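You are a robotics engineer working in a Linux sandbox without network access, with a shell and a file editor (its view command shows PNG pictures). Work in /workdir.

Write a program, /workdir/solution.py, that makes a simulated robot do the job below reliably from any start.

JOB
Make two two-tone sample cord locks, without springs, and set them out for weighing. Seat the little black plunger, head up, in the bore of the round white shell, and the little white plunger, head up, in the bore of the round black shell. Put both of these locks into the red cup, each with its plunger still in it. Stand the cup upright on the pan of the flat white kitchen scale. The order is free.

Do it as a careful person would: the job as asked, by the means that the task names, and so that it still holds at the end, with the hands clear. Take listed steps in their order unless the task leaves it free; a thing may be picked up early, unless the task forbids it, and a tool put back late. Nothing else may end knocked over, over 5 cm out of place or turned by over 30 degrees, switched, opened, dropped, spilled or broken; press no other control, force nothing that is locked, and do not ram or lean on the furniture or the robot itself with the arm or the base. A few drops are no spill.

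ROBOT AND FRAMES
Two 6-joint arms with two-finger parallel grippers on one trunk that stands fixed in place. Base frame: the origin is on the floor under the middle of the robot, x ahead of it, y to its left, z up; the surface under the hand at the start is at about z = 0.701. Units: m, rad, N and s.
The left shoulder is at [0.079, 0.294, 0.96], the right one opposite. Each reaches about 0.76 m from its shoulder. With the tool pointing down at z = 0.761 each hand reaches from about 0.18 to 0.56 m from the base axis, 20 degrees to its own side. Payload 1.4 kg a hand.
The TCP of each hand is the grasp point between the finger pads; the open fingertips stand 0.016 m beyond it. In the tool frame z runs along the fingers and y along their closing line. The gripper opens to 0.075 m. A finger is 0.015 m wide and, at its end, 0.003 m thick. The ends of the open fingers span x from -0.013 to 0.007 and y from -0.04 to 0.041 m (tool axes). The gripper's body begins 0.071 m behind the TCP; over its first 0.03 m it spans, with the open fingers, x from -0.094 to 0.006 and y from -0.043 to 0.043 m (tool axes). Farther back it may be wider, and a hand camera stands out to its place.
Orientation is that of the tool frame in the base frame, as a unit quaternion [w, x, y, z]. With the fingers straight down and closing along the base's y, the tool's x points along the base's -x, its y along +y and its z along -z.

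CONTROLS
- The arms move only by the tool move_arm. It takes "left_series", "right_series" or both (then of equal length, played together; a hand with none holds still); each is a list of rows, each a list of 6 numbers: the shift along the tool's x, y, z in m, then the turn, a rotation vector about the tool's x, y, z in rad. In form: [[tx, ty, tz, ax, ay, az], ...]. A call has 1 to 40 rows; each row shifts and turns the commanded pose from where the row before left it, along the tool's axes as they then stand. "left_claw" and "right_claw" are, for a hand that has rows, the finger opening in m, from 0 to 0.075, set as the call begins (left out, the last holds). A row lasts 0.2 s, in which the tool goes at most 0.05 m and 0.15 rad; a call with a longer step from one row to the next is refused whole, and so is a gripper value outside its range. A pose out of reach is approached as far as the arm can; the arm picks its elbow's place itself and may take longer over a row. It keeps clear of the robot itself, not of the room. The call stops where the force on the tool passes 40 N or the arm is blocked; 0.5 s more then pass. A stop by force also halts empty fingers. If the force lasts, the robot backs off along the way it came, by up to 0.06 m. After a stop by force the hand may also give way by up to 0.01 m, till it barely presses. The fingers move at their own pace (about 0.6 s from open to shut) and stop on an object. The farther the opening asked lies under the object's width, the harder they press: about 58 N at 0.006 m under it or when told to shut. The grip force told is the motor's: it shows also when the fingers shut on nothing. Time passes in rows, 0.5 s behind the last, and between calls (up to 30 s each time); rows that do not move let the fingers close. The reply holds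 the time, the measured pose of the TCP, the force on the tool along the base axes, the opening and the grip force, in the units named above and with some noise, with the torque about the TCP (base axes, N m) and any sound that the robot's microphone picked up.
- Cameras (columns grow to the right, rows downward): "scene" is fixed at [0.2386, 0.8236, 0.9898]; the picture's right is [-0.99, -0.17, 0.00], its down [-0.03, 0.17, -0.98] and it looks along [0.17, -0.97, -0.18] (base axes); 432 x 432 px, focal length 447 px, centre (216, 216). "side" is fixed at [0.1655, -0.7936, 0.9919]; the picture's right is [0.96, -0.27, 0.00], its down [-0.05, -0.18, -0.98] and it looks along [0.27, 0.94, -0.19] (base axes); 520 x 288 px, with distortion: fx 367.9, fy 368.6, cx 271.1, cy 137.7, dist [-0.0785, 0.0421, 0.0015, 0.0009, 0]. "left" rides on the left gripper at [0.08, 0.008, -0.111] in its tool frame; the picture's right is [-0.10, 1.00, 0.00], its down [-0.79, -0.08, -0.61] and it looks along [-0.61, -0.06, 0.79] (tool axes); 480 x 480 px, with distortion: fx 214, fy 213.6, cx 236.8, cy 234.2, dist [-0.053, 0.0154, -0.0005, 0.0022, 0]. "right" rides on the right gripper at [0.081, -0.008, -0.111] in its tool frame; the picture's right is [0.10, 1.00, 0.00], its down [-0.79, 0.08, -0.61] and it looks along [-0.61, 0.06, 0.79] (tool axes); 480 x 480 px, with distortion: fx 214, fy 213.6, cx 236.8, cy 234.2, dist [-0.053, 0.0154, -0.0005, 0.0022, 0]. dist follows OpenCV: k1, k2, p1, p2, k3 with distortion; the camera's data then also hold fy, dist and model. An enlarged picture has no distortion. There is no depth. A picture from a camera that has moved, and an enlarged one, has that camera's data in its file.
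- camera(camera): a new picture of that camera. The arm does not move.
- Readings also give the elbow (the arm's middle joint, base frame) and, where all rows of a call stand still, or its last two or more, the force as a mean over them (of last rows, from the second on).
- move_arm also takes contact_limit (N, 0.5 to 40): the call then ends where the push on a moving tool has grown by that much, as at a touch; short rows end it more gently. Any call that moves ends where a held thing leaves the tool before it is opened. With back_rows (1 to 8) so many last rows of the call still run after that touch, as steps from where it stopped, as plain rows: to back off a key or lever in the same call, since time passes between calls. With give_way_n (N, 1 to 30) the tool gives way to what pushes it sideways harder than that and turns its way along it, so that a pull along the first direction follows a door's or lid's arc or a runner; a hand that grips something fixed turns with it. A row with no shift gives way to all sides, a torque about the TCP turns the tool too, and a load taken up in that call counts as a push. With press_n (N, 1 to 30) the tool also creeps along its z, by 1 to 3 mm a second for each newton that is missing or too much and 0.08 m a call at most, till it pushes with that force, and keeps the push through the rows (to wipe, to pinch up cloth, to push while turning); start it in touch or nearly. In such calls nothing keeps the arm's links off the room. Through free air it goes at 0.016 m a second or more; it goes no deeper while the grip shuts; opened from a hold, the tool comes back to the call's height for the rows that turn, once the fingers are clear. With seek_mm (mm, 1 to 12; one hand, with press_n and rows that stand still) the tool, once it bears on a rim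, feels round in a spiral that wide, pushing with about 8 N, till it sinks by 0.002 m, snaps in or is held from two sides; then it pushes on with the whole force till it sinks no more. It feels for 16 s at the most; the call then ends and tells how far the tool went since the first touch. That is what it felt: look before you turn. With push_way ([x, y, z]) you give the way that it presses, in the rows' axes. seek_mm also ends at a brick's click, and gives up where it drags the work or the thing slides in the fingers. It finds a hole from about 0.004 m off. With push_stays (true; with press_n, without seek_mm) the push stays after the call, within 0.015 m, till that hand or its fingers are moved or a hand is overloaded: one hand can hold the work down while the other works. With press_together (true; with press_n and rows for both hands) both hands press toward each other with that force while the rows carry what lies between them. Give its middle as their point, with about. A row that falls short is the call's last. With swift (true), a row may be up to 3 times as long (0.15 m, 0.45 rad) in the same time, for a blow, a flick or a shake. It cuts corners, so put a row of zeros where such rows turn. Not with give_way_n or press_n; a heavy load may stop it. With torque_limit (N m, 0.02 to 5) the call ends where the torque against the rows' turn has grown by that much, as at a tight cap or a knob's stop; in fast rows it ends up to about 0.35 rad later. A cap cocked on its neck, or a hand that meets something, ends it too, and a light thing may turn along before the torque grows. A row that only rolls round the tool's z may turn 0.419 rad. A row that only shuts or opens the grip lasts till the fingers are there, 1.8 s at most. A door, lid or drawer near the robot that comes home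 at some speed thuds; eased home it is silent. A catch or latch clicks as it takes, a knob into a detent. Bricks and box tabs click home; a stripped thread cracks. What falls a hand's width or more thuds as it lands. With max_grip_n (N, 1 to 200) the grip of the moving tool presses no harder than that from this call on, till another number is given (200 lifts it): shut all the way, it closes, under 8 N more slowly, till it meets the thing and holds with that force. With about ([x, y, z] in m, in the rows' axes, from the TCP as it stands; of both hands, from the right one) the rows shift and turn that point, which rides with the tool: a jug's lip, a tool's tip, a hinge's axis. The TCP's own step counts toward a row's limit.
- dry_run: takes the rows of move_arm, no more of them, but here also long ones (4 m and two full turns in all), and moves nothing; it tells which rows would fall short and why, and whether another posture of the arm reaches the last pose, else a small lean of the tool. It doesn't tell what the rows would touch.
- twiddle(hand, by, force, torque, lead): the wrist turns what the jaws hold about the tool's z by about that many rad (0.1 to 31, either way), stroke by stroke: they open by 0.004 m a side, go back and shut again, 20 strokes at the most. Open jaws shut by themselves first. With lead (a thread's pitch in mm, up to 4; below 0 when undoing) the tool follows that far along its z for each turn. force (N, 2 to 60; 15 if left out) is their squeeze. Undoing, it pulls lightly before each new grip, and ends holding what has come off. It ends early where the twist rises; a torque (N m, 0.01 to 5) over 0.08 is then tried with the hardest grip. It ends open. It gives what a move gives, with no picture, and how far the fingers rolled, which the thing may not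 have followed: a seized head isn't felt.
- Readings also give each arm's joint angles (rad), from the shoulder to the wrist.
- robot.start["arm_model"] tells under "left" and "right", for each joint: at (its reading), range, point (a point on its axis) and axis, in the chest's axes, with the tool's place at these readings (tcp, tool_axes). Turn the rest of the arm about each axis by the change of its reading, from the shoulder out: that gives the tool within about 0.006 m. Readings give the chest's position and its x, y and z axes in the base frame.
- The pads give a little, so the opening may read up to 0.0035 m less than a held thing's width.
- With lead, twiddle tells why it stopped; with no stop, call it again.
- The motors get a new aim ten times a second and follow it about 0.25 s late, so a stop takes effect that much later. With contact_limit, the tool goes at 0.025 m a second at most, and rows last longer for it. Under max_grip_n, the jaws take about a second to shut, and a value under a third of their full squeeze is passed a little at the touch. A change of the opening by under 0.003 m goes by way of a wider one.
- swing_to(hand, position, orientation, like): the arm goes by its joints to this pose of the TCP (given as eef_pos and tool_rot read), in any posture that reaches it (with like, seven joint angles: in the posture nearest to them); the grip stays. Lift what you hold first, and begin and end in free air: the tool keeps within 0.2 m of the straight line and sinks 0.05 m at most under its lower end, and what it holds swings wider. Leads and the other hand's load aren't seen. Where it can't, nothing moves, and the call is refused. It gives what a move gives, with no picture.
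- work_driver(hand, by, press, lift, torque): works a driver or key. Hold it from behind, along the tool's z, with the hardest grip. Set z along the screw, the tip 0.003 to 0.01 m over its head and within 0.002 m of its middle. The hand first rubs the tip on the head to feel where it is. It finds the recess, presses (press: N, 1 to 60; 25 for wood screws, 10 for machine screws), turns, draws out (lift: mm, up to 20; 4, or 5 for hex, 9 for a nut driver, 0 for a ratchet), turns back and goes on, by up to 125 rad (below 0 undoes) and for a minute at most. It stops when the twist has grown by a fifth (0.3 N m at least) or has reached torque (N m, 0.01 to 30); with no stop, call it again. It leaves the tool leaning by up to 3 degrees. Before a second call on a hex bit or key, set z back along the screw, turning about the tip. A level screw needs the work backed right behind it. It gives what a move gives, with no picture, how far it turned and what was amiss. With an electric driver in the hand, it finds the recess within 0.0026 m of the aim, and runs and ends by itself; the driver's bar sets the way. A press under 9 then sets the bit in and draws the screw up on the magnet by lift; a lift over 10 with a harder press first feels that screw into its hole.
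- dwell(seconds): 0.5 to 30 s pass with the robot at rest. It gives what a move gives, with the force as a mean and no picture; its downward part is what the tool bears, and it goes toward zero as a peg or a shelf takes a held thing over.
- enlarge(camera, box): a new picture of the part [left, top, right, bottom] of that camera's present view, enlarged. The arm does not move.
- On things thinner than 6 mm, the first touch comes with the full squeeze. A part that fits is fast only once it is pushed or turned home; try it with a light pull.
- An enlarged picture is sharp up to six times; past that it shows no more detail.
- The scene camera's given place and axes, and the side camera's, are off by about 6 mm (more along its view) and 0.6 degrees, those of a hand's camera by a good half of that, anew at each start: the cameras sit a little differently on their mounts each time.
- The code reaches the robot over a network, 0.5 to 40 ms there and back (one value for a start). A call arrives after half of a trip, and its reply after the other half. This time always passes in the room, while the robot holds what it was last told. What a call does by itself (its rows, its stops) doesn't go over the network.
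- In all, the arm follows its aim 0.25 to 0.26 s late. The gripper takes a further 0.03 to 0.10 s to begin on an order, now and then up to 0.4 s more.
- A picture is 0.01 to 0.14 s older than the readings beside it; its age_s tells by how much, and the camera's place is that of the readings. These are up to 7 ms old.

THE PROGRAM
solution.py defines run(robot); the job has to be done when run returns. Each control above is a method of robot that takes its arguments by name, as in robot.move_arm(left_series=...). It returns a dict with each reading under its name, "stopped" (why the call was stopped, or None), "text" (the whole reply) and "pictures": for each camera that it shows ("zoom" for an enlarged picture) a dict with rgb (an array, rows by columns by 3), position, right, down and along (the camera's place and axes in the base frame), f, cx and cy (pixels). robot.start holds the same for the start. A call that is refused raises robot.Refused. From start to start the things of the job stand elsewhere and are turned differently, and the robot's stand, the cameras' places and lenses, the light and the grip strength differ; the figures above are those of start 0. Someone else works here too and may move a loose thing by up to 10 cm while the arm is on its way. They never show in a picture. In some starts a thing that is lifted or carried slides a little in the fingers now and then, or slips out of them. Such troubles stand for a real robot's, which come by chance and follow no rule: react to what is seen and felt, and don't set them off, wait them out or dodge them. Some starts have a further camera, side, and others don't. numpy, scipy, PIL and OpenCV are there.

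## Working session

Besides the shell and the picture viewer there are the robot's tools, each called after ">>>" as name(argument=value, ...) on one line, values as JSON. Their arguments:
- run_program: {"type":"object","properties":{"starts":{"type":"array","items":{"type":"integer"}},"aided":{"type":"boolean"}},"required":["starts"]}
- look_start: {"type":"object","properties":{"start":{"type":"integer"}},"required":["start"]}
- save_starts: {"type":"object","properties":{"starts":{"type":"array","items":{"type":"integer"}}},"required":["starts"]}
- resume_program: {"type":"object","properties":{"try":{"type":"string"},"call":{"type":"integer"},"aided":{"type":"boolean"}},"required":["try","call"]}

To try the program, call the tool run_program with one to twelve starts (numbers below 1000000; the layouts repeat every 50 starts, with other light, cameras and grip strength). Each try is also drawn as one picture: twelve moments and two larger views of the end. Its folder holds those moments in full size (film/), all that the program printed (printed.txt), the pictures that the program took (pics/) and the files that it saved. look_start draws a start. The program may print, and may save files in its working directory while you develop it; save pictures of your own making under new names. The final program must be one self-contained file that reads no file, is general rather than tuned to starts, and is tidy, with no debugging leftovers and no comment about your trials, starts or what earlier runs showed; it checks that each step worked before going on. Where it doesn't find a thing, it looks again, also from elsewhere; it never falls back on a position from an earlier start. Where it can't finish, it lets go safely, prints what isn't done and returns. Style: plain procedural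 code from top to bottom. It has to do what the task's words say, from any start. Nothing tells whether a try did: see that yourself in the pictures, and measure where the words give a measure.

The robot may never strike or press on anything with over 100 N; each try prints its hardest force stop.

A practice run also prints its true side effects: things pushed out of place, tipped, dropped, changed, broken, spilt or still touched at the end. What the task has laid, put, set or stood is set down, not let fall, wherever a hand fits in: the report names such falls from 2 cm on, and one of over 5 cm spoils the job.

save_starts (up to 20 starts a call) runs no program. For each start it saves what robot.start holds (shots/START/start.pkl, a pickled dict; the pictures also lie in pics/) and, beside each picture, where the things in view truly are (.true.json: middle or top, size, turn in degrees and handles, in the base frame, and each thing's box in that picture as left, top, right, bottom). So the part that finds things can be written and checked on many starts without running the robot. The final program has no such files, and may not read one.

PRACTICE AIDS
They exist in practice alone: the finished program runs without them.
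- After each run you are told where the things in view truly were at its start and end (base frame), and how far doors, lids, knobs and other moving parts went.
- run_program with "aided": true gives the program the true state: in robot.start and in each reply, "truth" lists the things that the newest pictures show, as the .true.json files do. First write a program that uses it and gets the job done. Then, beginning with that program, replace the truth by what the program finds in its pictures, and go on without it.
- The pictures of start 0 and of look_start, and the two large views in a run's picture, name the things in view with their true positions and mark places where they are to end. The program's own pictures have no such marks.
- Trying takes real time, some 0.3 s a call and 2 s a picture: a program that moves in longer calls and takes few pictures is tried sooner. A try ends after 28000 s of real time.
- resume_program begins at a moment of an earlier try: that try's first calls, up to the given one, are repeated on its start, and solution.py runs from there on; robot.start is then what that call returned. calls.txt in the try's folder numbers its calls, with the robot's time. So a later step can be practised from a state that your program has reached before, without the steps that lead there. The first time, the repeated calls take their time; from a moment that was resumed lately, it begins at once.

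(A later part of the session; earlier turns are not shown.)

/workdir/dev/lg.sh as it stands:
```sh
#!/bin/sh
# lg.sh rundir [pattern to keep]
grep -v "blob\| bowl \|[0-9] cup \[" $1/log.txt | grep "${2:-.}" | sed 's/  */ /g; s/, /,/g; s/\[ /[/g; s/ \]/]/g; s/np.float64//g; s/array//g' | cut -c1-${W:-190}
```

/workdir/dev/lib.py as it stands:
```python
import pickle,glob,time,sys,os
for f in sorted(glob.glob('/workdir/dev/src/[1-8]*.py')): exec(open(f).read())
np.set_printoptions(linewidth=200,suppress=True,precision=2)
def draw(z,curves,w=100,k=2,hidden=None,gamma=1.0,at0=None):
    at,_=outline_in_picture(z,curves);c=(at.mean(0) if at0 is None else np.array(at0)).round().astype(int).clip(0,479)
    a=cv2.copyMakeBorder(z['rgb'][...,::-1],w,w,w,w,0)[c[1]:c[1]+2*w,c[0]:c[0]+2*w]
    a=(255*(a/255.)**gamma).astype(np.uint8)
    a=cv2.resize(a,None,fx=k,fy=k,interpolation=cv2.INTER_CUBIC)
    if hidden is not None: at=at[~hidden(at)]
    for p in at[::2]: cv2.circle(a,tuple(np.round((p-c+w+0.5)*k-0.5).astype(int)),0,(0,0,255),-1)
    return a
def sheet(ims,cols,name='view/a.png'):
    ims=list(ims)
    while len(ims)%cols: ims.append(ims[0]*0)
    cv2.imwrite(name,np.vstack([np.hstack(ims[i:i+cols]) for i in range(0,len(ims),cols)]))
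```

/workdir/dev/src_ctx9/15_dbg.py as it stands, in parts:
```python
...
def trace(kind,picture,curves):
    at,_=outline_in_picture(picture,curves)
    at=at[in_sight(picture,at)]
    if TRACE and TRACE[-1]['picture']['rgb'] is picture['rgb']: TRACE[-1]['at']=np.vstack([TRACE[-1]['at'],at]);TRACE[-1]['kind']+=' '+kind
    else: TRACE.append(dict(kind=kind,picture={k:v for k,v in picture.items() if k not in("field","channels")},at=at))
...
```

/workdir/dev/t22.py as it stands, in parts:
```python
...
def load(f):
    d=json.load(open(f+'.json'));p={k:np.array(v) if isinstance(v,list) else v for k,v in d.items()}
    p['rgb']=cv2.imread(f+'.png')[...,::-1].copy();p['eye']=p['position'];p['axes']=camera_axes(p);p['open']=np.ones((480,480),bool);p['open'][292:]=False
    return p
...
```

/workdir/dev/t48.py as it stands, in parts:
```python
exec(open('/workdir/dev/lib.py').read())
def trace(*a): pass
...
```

View /workdir/runs/050_start127/film.png

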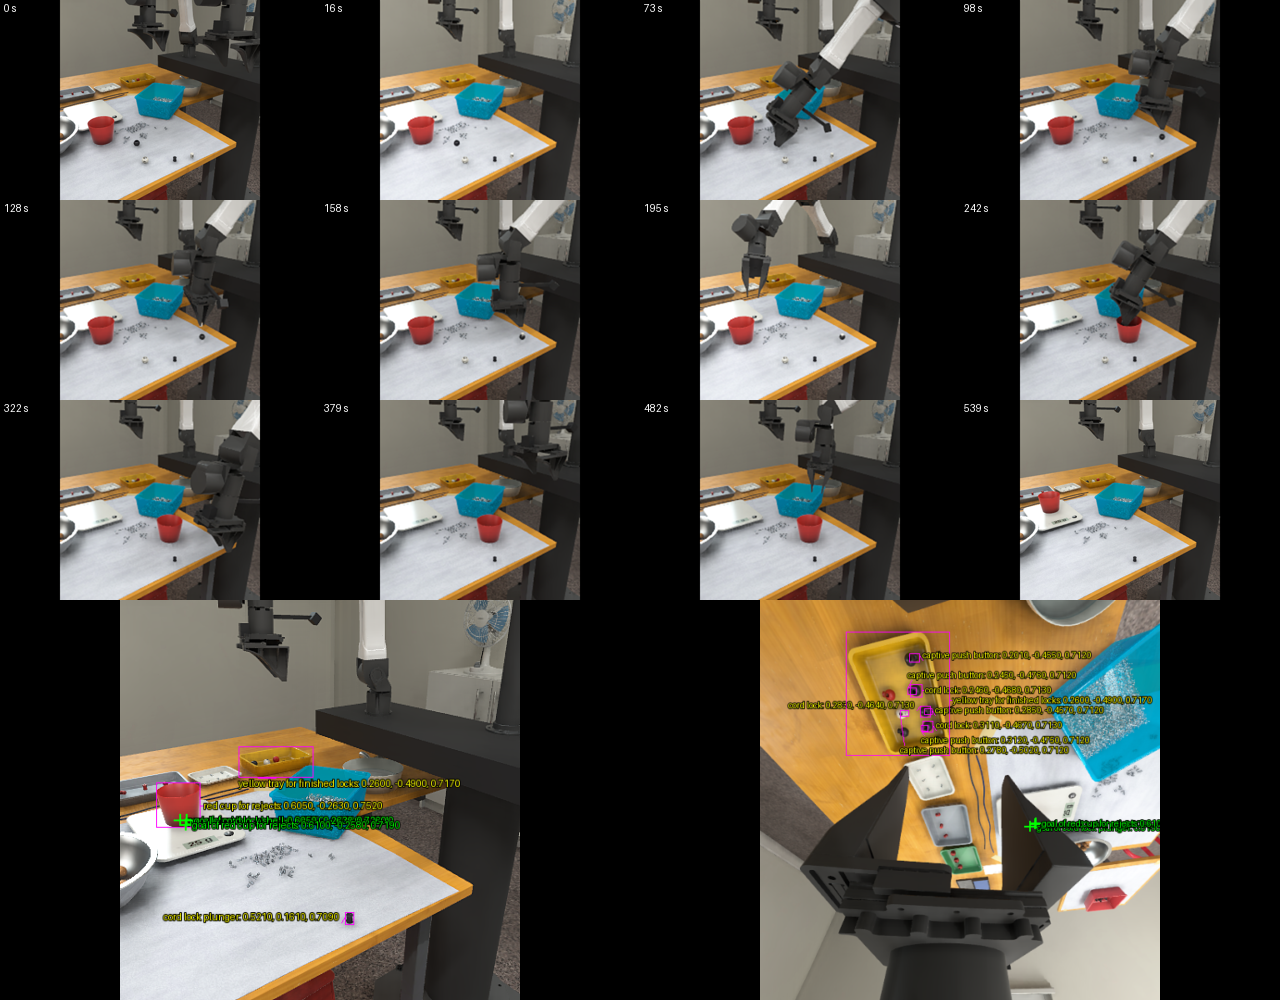

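```bash
cd /workdir; W=170 dev/lg.sh runs/050_start42 | grep -v "  miss\| miss \[\|hole \|scale\|in cup" | head -150
```

```text
 23.5 #29 CALIBRATED [0.5 0.4 0.5 -1.93 1.1 -0.04 -1.8 1.45 0.46 0.31 0.54 0.95] 0.781 9
 23.5 #29 SEAT black [('shell','black'),('plunger','white')] 1.176 2.783 right 0.000
 52.6 #29 HAND right [0.3 -0.07 0.7] [([-0.5,-1.9,-5.8]),([-0.6,-2. ,-5.2]),([-0.6,-1.9,-5.8])]
 52.6 #29 over right ('shell','black') 0.090 1.514 [0.29 0.03 0.71 2.16 0. 0.]
 56.6 #31 over right ('shell','black') 0.040 1.707 [0.29 0.04 0.71 2.78 0. 0.]
 59.9 #32 over right ('plunger','white') 0.090 1.069 [0.33 -0.15 0.71 2.01 0. 0.]
 62.9 #33 over right ('plunger','white') 0.040 1.373 [0.33 -0.14 0.71 2.33 0. 0.]
 65.6 #34 over right ('plunger','white') 0.040 2.067 [0.32 -0.14 0.71 1.14 0. 0.]
 69.1 #35 SEAT black [] 1.341 4.716 right 0.000
 69.1 #35 SHIFT ('shell','black') [0.3 -0.02 0.7] 0.484 left 0.000
 93.2 #35 HAND left [0.3 -0.06 0.7] [([-1.5,0.6,-5.4]),([-1.5,0.5,-5.1]),([-1.5,0.5,-5.2])]
 93.2 #35 over left ('shell','black') 0.090 0.178 [0.29 0.04 0.71 -1.46 0. 0.]
 97.1 #37 over left ('shell','black') 0.040 0.168 [0.29 0.03 0.71 -1.47 0. 0.]
109.4 #45 grip 18.100
112.1 #46 held [0.21 -0. 14.25] [-0.22 -0.01 13.69 0.] 0.967
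112.1 #46 set down ('shell','black') [0.3 -0.02 0.71 -0.93 -0. 0.]
116.2 #46 sank 6.638 [298.93 -21.05 717.09]
117.3 #46 sank 5.680 [301.11 -23.94 711.41]
118.4 #46 sank 5.441 [302.41 -25.78 705.98]
119.5 #46 sank 0.328 [302.28 -25.8 705.65]
123.1 #46 SEAT black [('shell','black')] 1.541 1.765 right -0.100
132.1 #46 over right ('shell','black') 0.090 0.223 [0.3 -0.03 0.71 0.1 -0.1 0.]
136.0 #48 over right ('shell','black') 0.040 0.322 [0.3 -0.02 0.71 -0.04 -0.1 0.]
139.2 #49 SEAT black [] 1.341 2.460 right -0.100
139.2 #49 over right ('plunger','white') 0.040 2.340 [0.33 -0.15 0.71 2.16 -0.1 0.]
166.9 #61 grip 8.900
169.5 #62 held [-1. 0. 17.32] [-0.42 0.44 17.21 5.98] 0.893
169.5 #62 over right ('shell','black') 0.040 0.737 [0.3 -0.03 0.71 2.2 -0.1 0.]
173.1 #64 held [-0.42 0.44 17.21] [-0.37 0.48 17.04 0.] 0.927
174.7 #66 OVER 0 [-0.9 0.6 -0.6] 
176.5 #67 IN True [-0.5 0.9 2.8] 
178.4 #68 IN True [-0.9 0.7 6.2] 
181.8 #68 LET GO 
181.8 #68 PUSH ('shell','black') 0.301 right 0.000
181.8 #68 over right ('shell','black') 0.040 0.301 [0.3 -0.02 0.71 0.11 0. 0.]
197.1 #72 pushed 5 [2.8 0.2 -12.5] 
197.1 #73 ended [3.5 1.3 -12.5]
204.7 #76 pushed 5 [4.6 0.5 -13.2] 
204.7 #77 ended [2.8 1.4 -12.2]
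212.9 #81 pushed 5 [1.9 0. -14.8] 
212.9 #82 ended [3.3 1.9 -17.3]
215.0 #83 SNAPPED False 
216.3 #84 PUSH ('shell','black') 0.338 left 0.100
221.2 #84 over left ('shell','black') 0.090 0.018 [0.31 -0.03 0.71 -0.93 0.1 0.]
225.4 #86 over left ('shell','black') 0.040 0.032 [0.31 -0.03 0.71 -0.93 0.1 0.]
237.1 #92 ended [-3. -0.7 -16.7]
246.4 #97 pushed 5 [2. 1.7 -15.] 
248.6 #98 pushed 10 [9.5 1.3 -8.4] 
248.6 #99 ended [9.6 0.3 -13.2]
257.7 #104 pushed 5 [4.3 0.3 -7.1] 
257.7 #105 ended [3.2 0.1 -7.]
259.7 #106 SNAPPED False 
261.0 #107 PUSH ('shell','black') 0.394 left 0.100
261.0 #107 over left ('shell','black') 0.040 0.274 [0.31 -0.03 0.71 -0.32 0.1 0.]
273.4 #111 pushed 5 [1.4 -0.7 -8.2] 
273.4 #112 ended [3.4 -1. -12.3]
280.9 #115 pushed 5 [1.4 1.9 -8.1] 
280.9 #116 ended [3.9 1.5 -13.4]
288.3 #119 pushed 5 [2.4 4.4 -8.8] 
288.3 #120 ended [4.4 3.9 -12.3]
290.5 #121 SNAPPED False 
291.8 #122 PUSH ('shell','black') 0.416 left 0.100
291.8 #122 over left ('shell','black') 0.040 0.296 [0.32 -0.03 0.71 -1.67 0.1 0.]
306.5 #127 pushed 5 [3. 0.3 -7.2] 
308.6 #128 pushed 10 [1.6 0.1 -6.] 
310.7 #129 pushed 15 [1. -0.4 -6.6] 
310.7 #129 ended [1. -0.4 -6.6]
312.5 #130 SNAPPED False 
313.9 #131 PUSH ('shell','black') 0.740 right 0.200
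321.1 #131 over right ('shell','black') 0.090 0.060 [0.32 -0.03 0.71 1.11 0.2 0.]
324.8 #132 over right ('shell','black') 0.040 0.230 [0.32 -0.03 0.71 1.27 0.2 0.]
337.1 #137 pushed 5 [8.4 6.6 -5.9] 
337.1 #138 ended [7.5 4.6 -6.6]
345.2 #142 pushed 5 [4.8 1.7 -6.7] 
347.3 #143 pushed 10 [8.9 1.6 -1.8] 
347.3 #144 ended [5.1 0.3 -2.1]
354.5 #147 pushed 5 [5. 4.9 -6.5] 
354.5 #148 ended [2.6 3.1 -4.8]
356.5 #149 SNAPPED False 
357.8 #150 PUSH ('shell','black') 0.778 right 0.000
357.8 #150 over right ('shell','black') 0.040 0.778 [0.31 -0.03 0.71 -0.38 0. 0.]
376.3 #159 ended [3.3 -1.8 -14.5]
387.2 #165 pushed 5 [-0.4 -2. -10.8] 
389.6 #166 pushed 10 [-0.2 -2.2 -11.3] 
391.7 #167 pushed 15 [-0.1 -1.7 -11.4] 
391.7 #167 ended [-0.1 -1.7 -11.4]
393.6 #168 SNAPPED False 
395.1 #169 FILL black 0.099 right 0.550
395.1 #169 over right ('shell','black') 0.040 0.199 [0.31 -0.03 0.71 0.82 0.55 0.]
406.7 #174 grip 18.600
409.4 #175 held [1.38 -0. 14.31] [1.46 0.03 14.5 0.] 0.835
412.4 #176 cup [367.95 101.65 763.99] [-1.05 -0.21 56.99] 0.844
413.8 #177 cup [367.84 100.89 762.47] [-1.41 -1.79 56.95] 0.897
415.6 #177 depth [-0.4 1. -46.8]
418.8 #177 SEAT white [('shell','white'),('plunger','black')] 3.442 4.750 left -0.200
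426.9 #177 over left ('shell','white') 0.090 1.083 [0.29 0.22 0.71 -1.97 -0.2 0.]
432.2 #179 over left ('shell','white') 0.040 1.082 [0.29 0.23 0.71 -1.95 -0.2 0.]
435.3 #180 over left ('plunger','black') 0.090 2.987 [0.2 -0. 0.71 -1.28 -0.2 0.]
438.3 #182 over left ('plunger','black') 0.040 inf [0.2 0. 0.71 -2.93 -0.2 0.]
438.3 #182 SEAT white [('plunger','black')] 4.570 5.635 left -0.300
438.3 #182 over left ('plunger','black') 0.040 3.490 [0.2 0. 0.71 -1.28 -0.3 0.]
446.4 #183 SEAT white [] 4.465 inf left 0.000
446.4 #183 SHIFT ('shell','white') [0.3 -0.01 0.7] 1.430 right 0.700
464.8 #183 over right ('shell','white') 0.090 0.124 [0.29 0.23 0.71 1.16 0.7 0.]
470.3 #185 over right ('shell','white') 0.040 0.313 [0.29 0.24 0.71 1.16 0.7 0.]
479.6 #189 grip 18.400
482.2 #190 held [-1.66 -0. 13.73] [-1.48 0.06 12.93 0.] 0.762
482.2 #190 set down ('shell','white') [0.3 -0.01 0.71 1.03 0.7 0.]
487.9 #190 sank 5.761 [299.59 -9.44 716.57]
489.0 #190 sank 5.575 [301.03 -7.66 710.99]
490.1 #190 sank 0.339 [306.07 -2.23 710.63]
493.7 #190 SEAT white [('shell','white')] 4.468 5.348 right -0.300
493.7 #190 over right ('shell','white') 0.040 0.880 [0.31 -0. 0.71 2.23 -0.3 0.]
501.0 #191 SEAT white [] 4.468 5.868 right -0.300
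501.0 #191 over right ('plunger','black') 0.090 4.788 [0.2 0. 0.71 1.28 -0.3 0.]
501.0 #191 STOP None [" can: row 12 (row 12: the arm would meet the robot's body; short by 0.011 m and 0.035 rad)"]
508.3 #191 SEAT white [] 4.468 5.868 right -0.300
508.3 #191 over right ('plunger','black') 0.090 4.788 [0.2 0. 0.71 1.28 -0.3 0.]
508.3 #191 STOP None ["arm can: row 2 (row 2: the arm would meet the robot's body; short by 0.01 m and 0.017 rad)"]
513.4 #191 SEAT white [] 4.468 5.868 right -0.300
513.4 #191 over right ('plunger','black') 0.090 4.788 [0.2 0. 0.71 1.28 -0.3 0.]
513.4 #191 STOP None ["arm can: row 2 (row 2: the arm would meet the robot's body; short by 0.01 m and 0.017 rad)"]
518.3 #191 SEAT white [] 4.468 5.868 right -0.300
518.3 #191 over right ('plunger','black') 0.090 4.788 [0.2 0. 0.71 1.28 -0.3 0.]
518.3 #191 STOP None ["rm can: row 2 (row 2: the arm would meet the robot's body; short by 0.009 m and 0.017 rad)"]
523.6 #191 SEAT white [] 4.468 5.868 right -0.300
523.6 #191 over right ('plunger','black') 0.090 4.788 [0.2 0. 0.71 1.28 -0.3 0.]
523.6 #191 STOP None ["arm can: row 2 (row 2: the arm would meet the robot's body; short by 0.01 m and 0.017 rad)"]
529.1 #191 SEAT white [] 4.468 5.868 right -0.300
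529.1 #191 over right ('plunger','black') 0.090 4.788 [0.2 0. 0.71 1.28 -0.3 0.]
529.1 #191 STOP None ["arm can: row 2 (row 2: the arm would meet the robot's body; short by 0.01 m and 0.017 rad)"]
534.6 #191 SEAT white [] 4.468 5.868 right -0.300
534.6 #191 over right ('plunger','black') 0.090 4.788 [0.2 0. 0.71 1.28 -0.3 0.]
534.6 #191 STOP None ["rm can: row 2 (row 2: the arm would meet the robot's body; short by 0.009 m and 0.017 rad)"]
539.8 #191 SEAT white [] 4.468 5.868 right -0.300
539.8 #191 over right ('plunger','black') 0.090 4.788 [0.2 0. 0.71 1.28 -0.3 0.]
539.8 #191 STOP None ["arm can: row 2 (row 2: the arm would meet the robot's body; short by 0.01 m and 0.017 rad)"]
545.7 #191 SEAT white [] 4.468 5.868 right -0.300
545.7 #191 over right ('plunger','black') 0.090 4.788 [0.2 0. 0.71 1.28 -0.3 0.]
545.7 #191 STOP None ["arm can: row 2 (row 2: the arm would meet the robot's body; short by 0.01 m and 0.017 rad)"]
551.2 #191 SEAT white [] 4.468 5.868 right -0.300
551.2 #191 over right ('plunger','black') 0.090 4.788 [0.2 0. 0.71 1.28 -0.3 0.]
551.2 #191 STOP None ["rm can: row 2 (row 2: the arm would meet the robot's body; short by 0.011 m and 0.017 rad)"]
556.7 #191 SEAT white [] 4.468 5.868 right -0.300
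556.7 #191 over right ('plunger','black') 0.090 4.788 [0.2 0. 0.71 1.28 -0.3 0.]
556.7 #191 STOP None ["arm can: row 2 (row 2: the arm would meet the robot's body; short by 0.01 m and 0.017 rad)"]
561.7 #191 SEAT white [] 4.468 5.868 right -0.300
561.7 #191 over right ('plunger','black') 0.090 4.788 [0.2 0. 0.71 1.28 -0.3 0.]
561.7 #191 STOP None ["arm can: row 2 (row 2: the arm would meet the robot's body; short by 0.01 m and 0.017 rad)"]
572.8 #191 PEER 0.623 left
```

View /workdir/runs/050_start42/film.png

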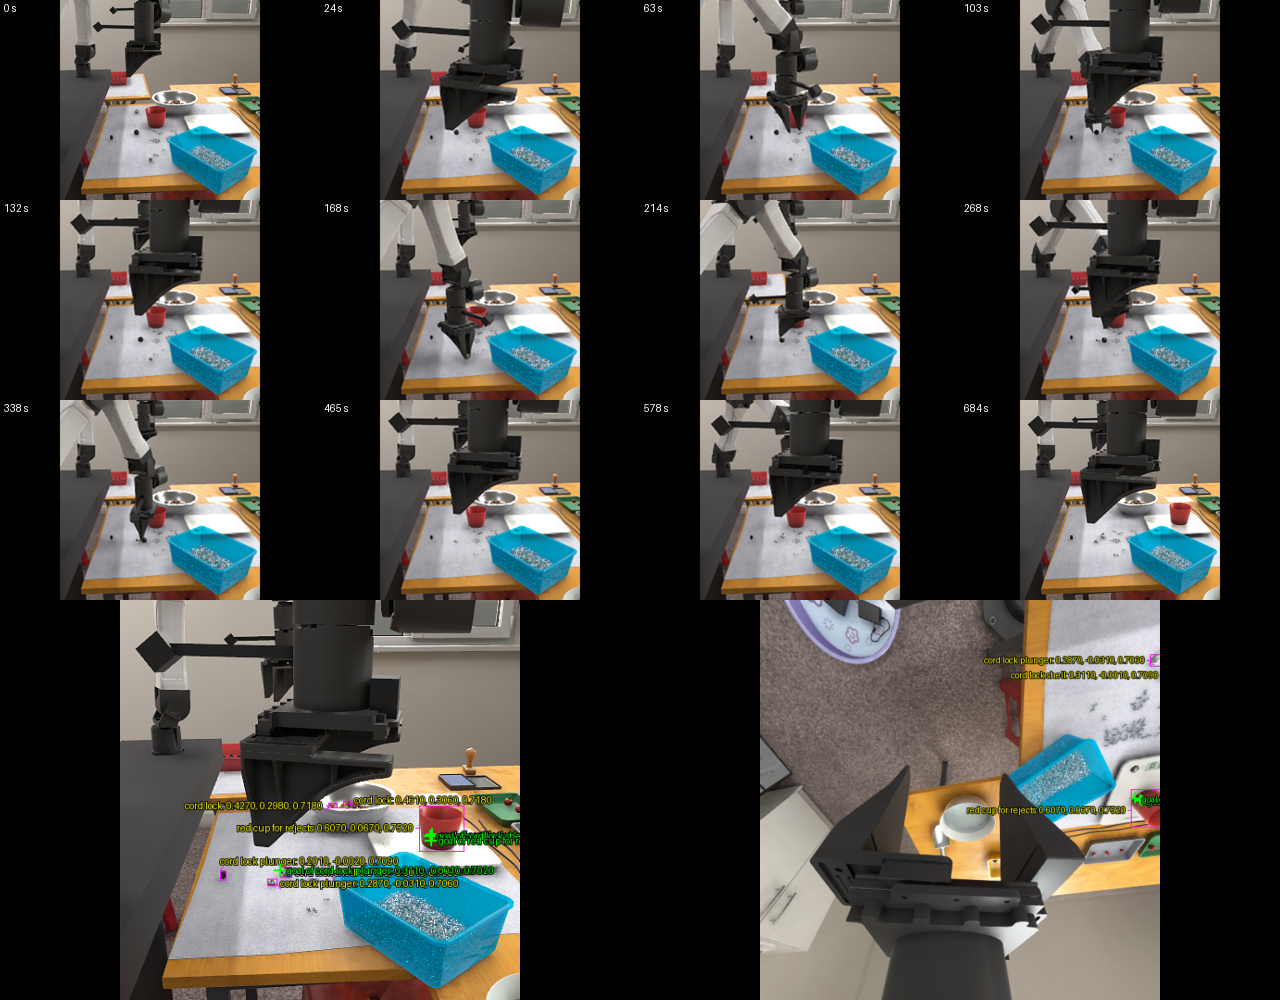

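```bash
cd /workdir; cat dev/tv.py; W=170 dev/lg.sh runs/050_start42 | awk '$1>139 && $1<217'; python3 dev/tv.py 050_start42:61,62,63,64,65,66,67,68,69,70,71,72,73,74,75,76,77,78,79,80,81,82,83,84
```

```text
# tv.py run:i ... : whole close-ups with fit and finger mask
import sys,pickle,cv2,numpy as np
ims=[];C={}
for a in sys.argv[1:]:
    r,ii=a.split(':');T=C.setdefault(r,pickle.load(open('runs/'+r+'/trace.pkl','rb')))
    for i in ii.split(','):
        t=T[int(i)];p=t['picture'];im=(255*(p['rgb'][...,::-1]/255.)**0.7).astype(np.uint8).copy()
        m=p['open'].astype(np.uint8);im[(m>0)&(cv2.erode(m,np.ones((3,3),np.uint8))==0)]=(255,0,0)
        for q in t['at'][::2]: cv2.circle(im,tuple(np.round(q).astype(int).tolist()),1,(0,0,255),-1)
        im=cv2.resize(im,(320,320),interpolation=cv2.INTER_AREA);cv2.putText(im,f"{r[-2:]} {i} {t['kind']}",(3,14),0,0.45,(0,200,0),1);ims.append(im)
cols=min(4,len(ims))
while len(ims)%cols: ims.append(ims[0]*0)
cv2.imwrite('view/a.png',np.vstack([np.hstack(ims[i:i+cols]) for i in range(0,len(ims),cols)]))
139.2 #49 hole shell 3.100 51 rel 54
139.2 #49 SEAT black [] 1.341 2.460 right -0.100
139.2 #49 over right ('plunger','white') 0.040 2.340 [0.33 -0.15 0.71 2.16 -0.1 0.]
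150.7 #50 hole plunger 0.200 129 rel 5
150.7 #50 miss [4.5 0.15 58.72] [-2.05 1.88 56.93] 0.717
152.4 #51 hole plunger 6.600 48 rel -76
152.4 #51 miss [3.07 1.47 -2.64] [0.62 -2.93 56.92] 0.654
153.4 #52 hole plunger 3.500 45 rel -79
153.4 #52 miss [-2.42 -0.86 6.89] [-2.79 3.14 56.85] 0.627
154.6 #53 hole plunger 3.700 45 rel -79
154.6 #53 miss [-0.58 1.98 1.05] [-2.49 2.84 56.88] 0.711
156.6 #54 hole plunger 4.300 48 rel -76
156.6 #54 miss [1.41 3.79 -1.92] [-1.21 -0.09 56.99] 0.728
157.7 #55 hole plunger 1.500 45 rel -79
157.7 #55 miss [-0.13 -0.12 1.93] [-2.8 3.25 56.84] 0.658
158.7 #56 hole plunger 2.400 48 rel -76
158.7 #56 miss [-0.66 2.26 2.1] [-3.49 3.52 56.78] 0.681
159.9 #57 hole plunger 1.300 42 rel -82
159.9 #57 miss [-0.63 2.13 2.36] [-3.41 3.62 56.78] 0.706
160.9 #58 hole plunger 1.300 48 rel -76
160.9 #58 miss [-0.57 2.15 2.13] [-3.11 3.13 56.83] 0.696
162.0 #59 hole plunger 1.000 48 rel -76
162.0 #59 miss [-0.51 2.17 1.96] [-2.84 3.11 56.84] 0.688
163.2 #60 hole plunger 1.200 42 rel -82
163.2 #60 miss [-0.72 2.18 2.35] [-3.52 3.48 56.78] 0.670
164.2 #61 hole plunger 0.700 42 rel -82
164.2 #61 miss [-0.45 2.14 2.02] [-2.95 3.15 56.84] 0.699
166.9 #61 grip 8.900
169.5 #62 held [-1. 0. 17.32] [-0.42 0.44 17.21 5.98] 0.893
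169.5 #62 over right ('shell','black') 0.040 0.737 [0.3 -0.03 0.71 2.2 -0.1 0.]
172.0 #63 hole shell 2.200 54 rel -72
173.1 #64 held [-0.42 0.44 17.21] [-0.37 0.48 17.04 0.] 0.927
173.1 #65 hole shell 0.700 48 rel -82
174.7 #66 bore miss [-0.86 0.6 -0.65]
174.7 #66 OVER 0 [-0.9 0.6 -0.6] 
176.5 #67 IN True [-0.5 0.9 2.8] 
178.4 #68 IN True [-0.9 0.7 6.2] 
181.8 #68 LET GO 
181.8 #68 PUSH ('shell','black') 0.301 right 0.000
181.8 #68 over right ('shell','black') 0.040 0.301 [0.3 -0.02 0.71 0.11 0. 0.]
187.7 #69 hole shell 4.700 51 rel 45
190.8 #69 miss [8.14 -1.63 20.63] [-0. -0. 57.] 0.673
191.7 #70 hole shell 5.800 51 rel 45
191.7 #70 miss [1.7 0.95 8.74] [0. -0. 57.] 0.658
192.8 #71 hole shell 5.600 51 rel 45
192.8 #71 miss [-1.35 0.86 -0.27] [0. -0. 57.] 0.711
194.8 #72 hole shell 2.400 51 rel 45
197.1 #72 pushed 5 [2.8 0.2 -12.5] 
197.1 #73 hole shell 0.500 156 rel -30
197.1 #73 ended [3.5 1.3 -12.5]
199.3 #74 hole shell 5.600 54 rel 48
199.3 #74 miss [-6.85 -2.47 7.38] [0. -0. 57.] 0.780
200.3 #75 hole shell 5.500 54 rel 48
200.3 #75 miss [0.71 -0.86 1.7] [0. -0. 57.] 0.721
202.5 #76 hole shell 1.800 54 rel 48
204.7 #76 pushed 5 [4.6 0.5 -13.2] 
204.7 #77 hole shell 0.500 60 rel 54
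204.7 #77 ended [2.8 1.4 -12.2]
206.7 #78 hole shell 5.600 54 rel 48
206.7 #78 miss [-8.31 -1. 5.05] [0. -0. 57.] 0.767
207.6 #79 hole shell 5.500 54 rel 48
207.6 #79 miss [-1.49 -1.85 0.65] [-0. -0. 57.] 0.731
208.6 #80 hole shell 4.600 54 rel 48
208.6 #80 miss [0.01 -0.3 0.21] [0. -0. 57.] 0.732
210.8 #81 hole shell 1.800 54 rel 48
212.9 #81 pushed 5 [1.9 0. -14.8] 
212.9 #82 hole shell 2.100 54 rel 48
212.9 #82 ended [3.3 1.9 -17.3]
215.0 #83 hole shell 6.000 54 rel 47
215.0 #83 SNAPPED False 
216.3 #84 PUSH ('shell','black') 0.338 left 0.100
```

View /workdir/view/a.png

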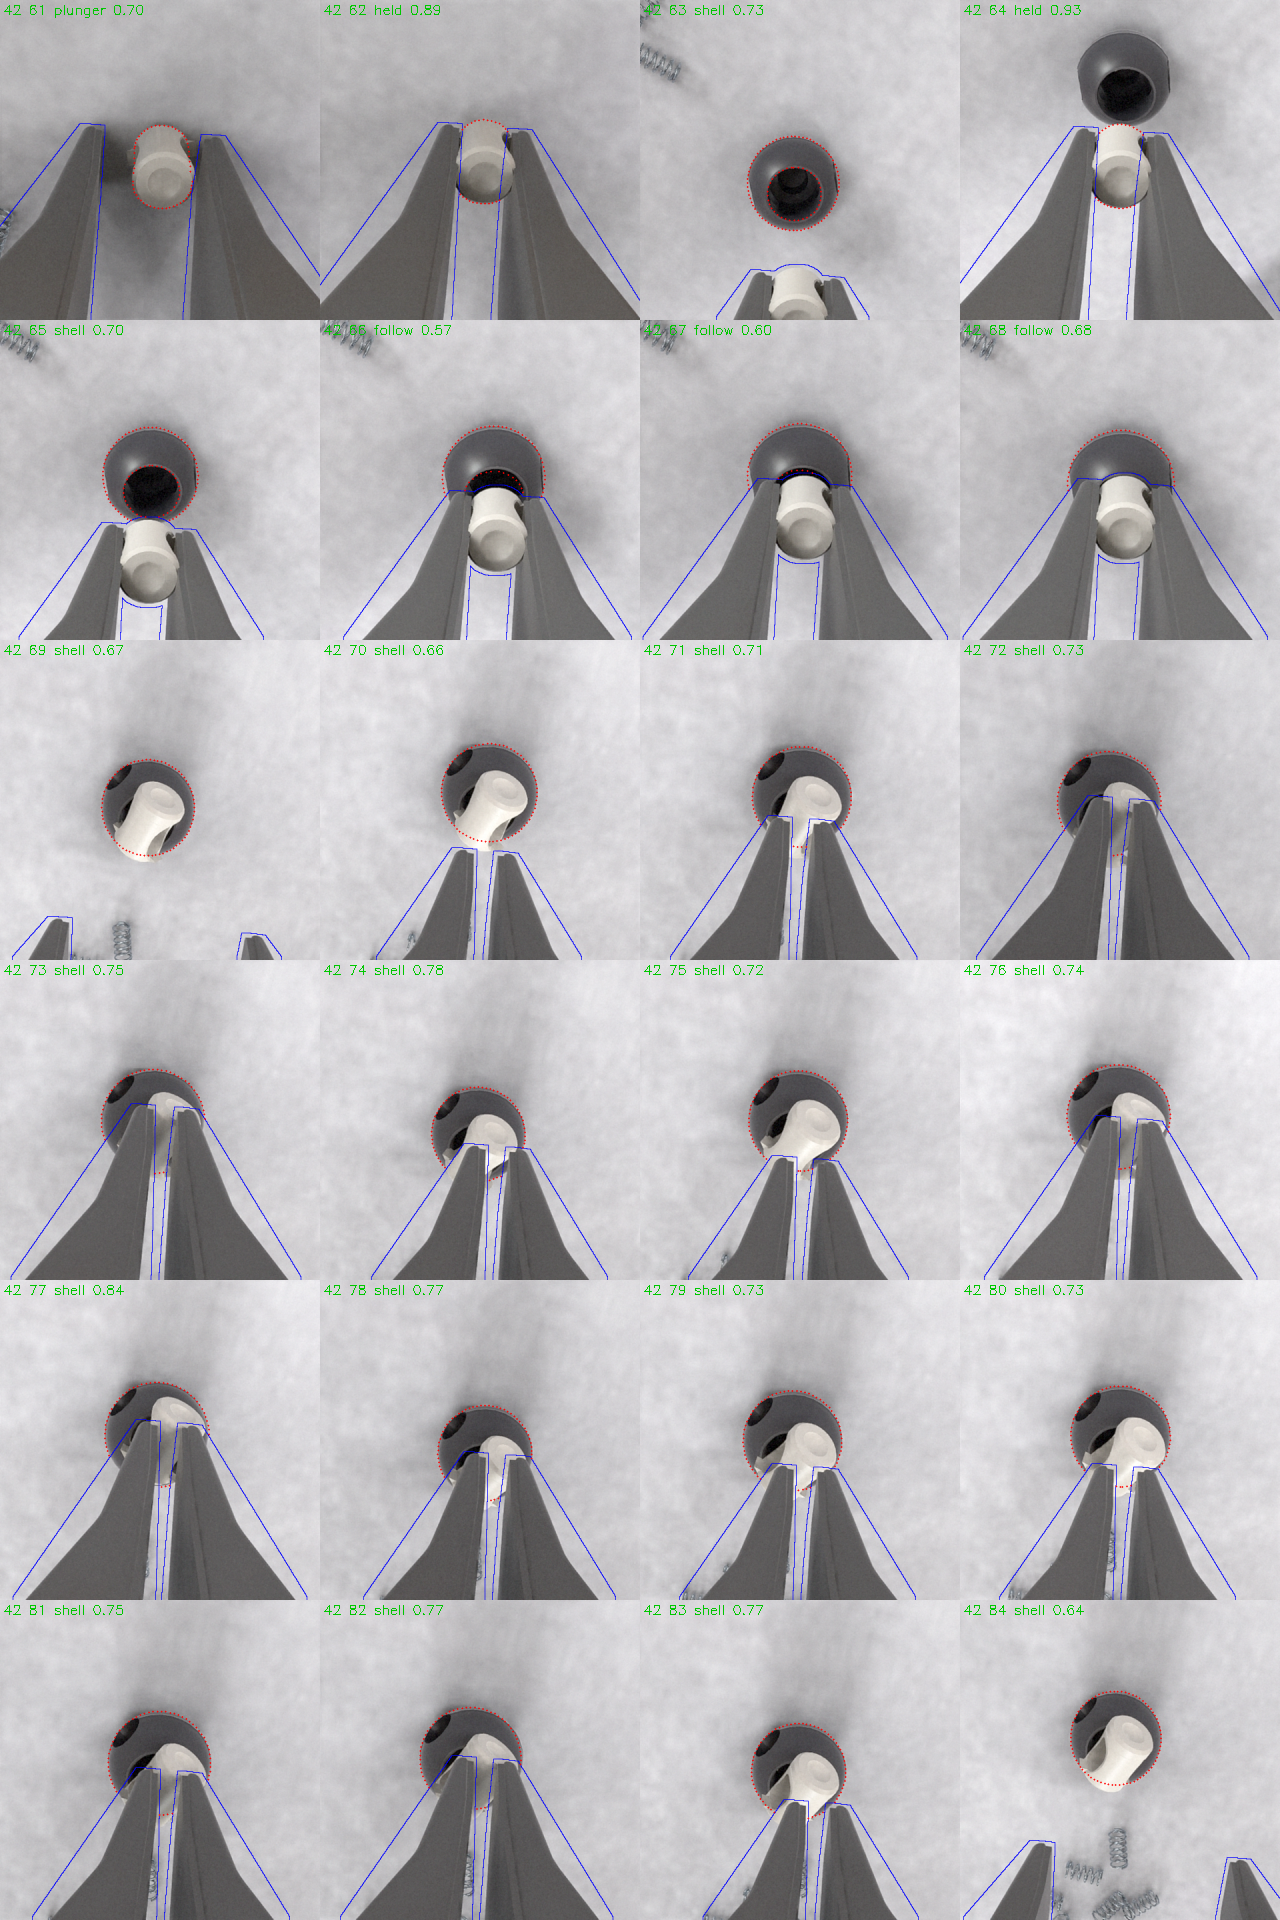

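```bash
cd /workdir; grep -n "" runs/050_start42/calls.txt | awk -F: '$1>1' | cut -d: -f2- | awk '{print}' | sed -n 150,190p | cut -c1-260
```

```text
151 181.8 s move_arm
152 187.7 s move_arm
153 187.7 s enlarge
154 190.8 s move_arm
155 191.7 s move_arm
156 191.7 s enlarge
157 192.8 s move_arm
158 192.8 s enlarge
159 194.8 s move_arm
160 194.8 s enlarge
161 197.1 s move_arm
162 197.1 s enlarge
163 198.4 s move_arm
164 199.3 s move_arm
165 199.3 s enlarge
166 200.3 s move_arm
167 200.3 s enlarge
168 202.5 s move_arm
169 202.5 s enlarge
170 204.7 s move_arm
171 204.7 s enlarge
172 205.8 s move_arm
173 206.7 s move_arm
174 206.7 s enlarge
175 207.6 s move_arm
176 207.6 s enlarge
177 208.6 s move_arm
178 208.6 s enlarge
179 210.8 s move_arm
180 210.8 s enlarge
181 212.9 s move_arm
182 212.9 s enlarge
183 214.1 s move_arm
184 215.0 s move_arm
185 215.0 s enlarge
186 216.3 s move_arm
187 216.3 s enlarge
188 216.4 s enlarge
189 221.2 s move_arm
190 225.4 s move_arm
191 225.4 s enlarge
```

```bash
cd /workdir; sed -n 140,153p runs/050_start42/calls.txt; cat > solution.py <<'E'
import numpy as np,cv2
def show(robot,label):
    r=robot.camera(camera='right')
    print(label,[(t['name'][-7:],np.round(np.array(t['centre'])*1000,1).tolist(),t['tilt'],t['yaw']) for t in r['truth'] if t['name'] in('cord lock plunger','cord lock shell') and abs(t['centre'][0]-0.3)<0.03 and abs(t['centre'][1]+0.02)<0.04])
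def run(robot):
    s=robot.start
    print(s['clock'],s.get('right_eef_pos'),s.get('right_opening'))
    show(robot,'start')
    for o in (0.012,0.016,0.03):
        r=robot.move_arm(right_series=[[0]*6]*3,right_claw=o);print(r['right_eef_pos'],r['right_opening'],r['right_contact_force'])
        show(robot,o)
    r=robot.move_arm(right_series=[[0,0,-0.01,0,0,0]]*2);show(robot,'lift')
E
```

```text
140 173.1 s move_arm
141 173.1 s enlarge
142 173.2 s enlarge
143 174.7 s move_arm
144 174.7 s enlarge
145 176.5 s move_arm
146 176.5 s enlarge
147 178.4 s move_arm
148 178.4 s enlarge
149 179.4 s move_arm
150 180.9 s move_arm
151 181.8 s move_arm
152 187.7 s move_arm
153 187.7 s enlarge
```

>>> resume_program(try="050_start42", call=149, aided=true)

```text
start 42: the program ran to its end; ended at 184 s after 9 calls; force stops 0; side effects: none; picture: runs/051_start42/film.png
truly, at the start (base frame, m): cord lock plunger middle [0.201, -0.002, 0.709], turned -33.0 degrees; shell bore top [0.287, 0.227, 0.702], turned 44.0 degrees; cord lock plunger middle [0.331, -0.147, 0.709], turned -132.0 degrees; shell bore top [0.288, 0.028, 0.702], turned 22.0 degrees; cord lock shell middle [0.288, 0.028, 0.709], turned 22.0 degrees; red cup for rejects middle [0.364, 0.099, 0.734], turned -180.0 degrees; cord lock shell middle [0.287, 0.227, 0.709], turned 44.0 degrees; kitchen scale pan top [0.608, 0.06, 0.719], turned -90.0 degrees; captive push button middle [0.409, 0.25, 0.724], slid to -0.0 (shut 0.0, open 0.003); cord lock middle [0.408, 0.229, 0.718], turned 20.0 degrees; cord lock middle [0.409, 0.25, 0.717], turned -157.0 degrees; cord lock middle [0.413, 0.276, 0.718], turned 151.0 degrees; cord lock middle [0.423, 0.209, 0.718], turned -3.0 degrees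; captive push button middle [0.422, 0.217, 0.716], slid to -0.0 (shut 0.0, open 0.003); cord lock middle [0.427, 0.298, 0.718], turned -66.0 degrees; cord lock middle [0.432, 0.274, 0.718], turned 180.0 degrees
truly, at the end (base frame, m): cord lock plunger middle [0.201, -0.002, 0.709], turned -33.0 degrees; shell bore top [0.287, 0.227, 0.702], turned 44.0 degrees; cord lock plunger middle [0.301, -0.026, 0.72], turned -126.0 degrees; shell bore top [0.302, -0.026, 0.702], turned 52.0 degrees; cord lock shell middle [0.302, -0.026, 0.709], turned 52.0 degrees; red cup for rejects middle [0.364, 0.099, 0.734], turned -180.0 degrees; cord lock shell middle [0.287, 0.227, 0.709], turned 44.0 degrees; kitchen scale pan top [0.608, 0.06, 0.719], turned -90.0 degrees; small spring middle [0.338, -0.025, 0.703], turned -76.0 degrees; small spring middle [0.346, -0.032, 0.703], turned -4.0 degrees; small spring middle [0.352, -0.017, 0.703], turned 48.0 degrees; small spring middle [0.355, -0.024, 0.703], turned -121.0 degrees; small spring middle [0.356, -0.041, 0.703], turned 176.0 degrees; small spring middle [0.364, -0.034, 0.703], turned 114.0 degrees; small spring middle [0.365, -0.024, 0.703], turned 47.0 degrees; small spring middle [0.371, 0.017, 0.703], turned 34.0 degrees
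truly, parts that move: captive push button slides from 0 (shut) to 3 (open) mm: -0 at the start, -0 to -0 on the way, -0 at the end; kitchen scale tare button slides from 0 (shut) to 2 (open) mm: -0 at the start, -0 to -0 on the way, -0 at the end
179.4 [0.2957, -0.0046, 0.7402] 0.0087
start [('plunger', [305.0, -28.0, 727.0], 6, -126.0), ('k shell', [302.0, -26.0, 709.0], 0, 52.0)]
[0.2959, -0.0054, 0.7402] 0.0118 [-0.2, -0.1, -1.0]
0.012 [('plunger', [302.0, -25.0, 720.0], 49, -126.0), ('k shell', [303.0, -26.0, 709.0], 3, 52.0)]
[0.2958, -0.0051, 0.7403] 0.0158 [0.4, -1.4, -0.4]
0.016 [('plunger', [301.0, -26.0, 720.0], 50, -126.0), ('k shell', [302.0, -26.0, 709.0], 0, 52.0)]
[0.2962, -0.0055, 0.7398] 0.0296 [0.6, 2.0, -1.3]
0.03 [('plunger', [301.0, -26.0, 720.0], 50, -126.0), ('k shell', [302.0, -26.0, 709.0], 0, 52.0)]
lift [('plunger', [301.0, -26.0, 720.0], 50, -126.0), ('k shell', [302.0, -26.0, 709.0], 0, 52.0)]
```

```bash
cd /workdir; cat > dev/t50.py <<'E'
exec(open('/workdir/dev/lib.py').read())
T=pickle.load(open('runs/050_start42/trace.pkl','rb'))
ims=[]
for i in (47,48,49,50,51,52,61,62,63,65,69,71):
    t=T[i];p=t['picture'];at=t['at'];c=at.mean(0).round().astype(int);w=100;k=2
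    a=cv2.copyMakeBorder(p['rgb'][...,::-1],w,w,w,w,0)[c[1]:c[1]+2*w,c[0]:c[0]+2*w]
    a=cv2.resize(a,None,fx=k,fy=k,interpolation=cv2.INTER_CUBIC)
    for q in at[::3]: cv2.circle(a,tuple(np.round((q-c+w+0.5)*k-0.5).astype(int).tolist()),1,(0,0,255),-1)
    cv2.putText(a,f"{i} {t['kind']}",(3,14),0,0.5,(0,200,0),1);ims.append(a)
    print(i,t['kind'],p['eye'],p['f'],p.get('age_s'))
sheet(ims,4)
E
python3 dev/t50.py
```

```text
47 shell 0.88 [ 0.23 -0.04  0.93] 1266.6 0.048
48 cup 0.72 [ 0.23 -0.04  0.93] 674.5 0.021
49 shell 0.78 [ 0.25 -0.03  0.88] 1261.3 0.025
50 plunger 0.72 [ 0.36 -0.19  0.88] 1261.3 0.034
51 plunger 0.65 [ 0.37 -0.19  0.83] 1273.5 0.041
52 plunger 0.63 [ 0.36 -0.2   0.83] 1273.5 0.049
61 plunger 0.70 [ 0.36 -0.19  0.83] 1274.9 0.022
62 held 0.89 [ 0.36 -0.19  0.83] 1273.5 0.05
63 shell 0.73 [ 0.34 -0.06  0.88] 1261.3 0.034
65 shell 0.70 [ 0.35 -0.08  0.86] 1269.4 0.042
69 shell 0.67 [ 0.24 -0.04  0.87] 1259.9 0.02
71 shell 0.71 [ 0.22 -0.04  0.85] 1270.7 0.028
```

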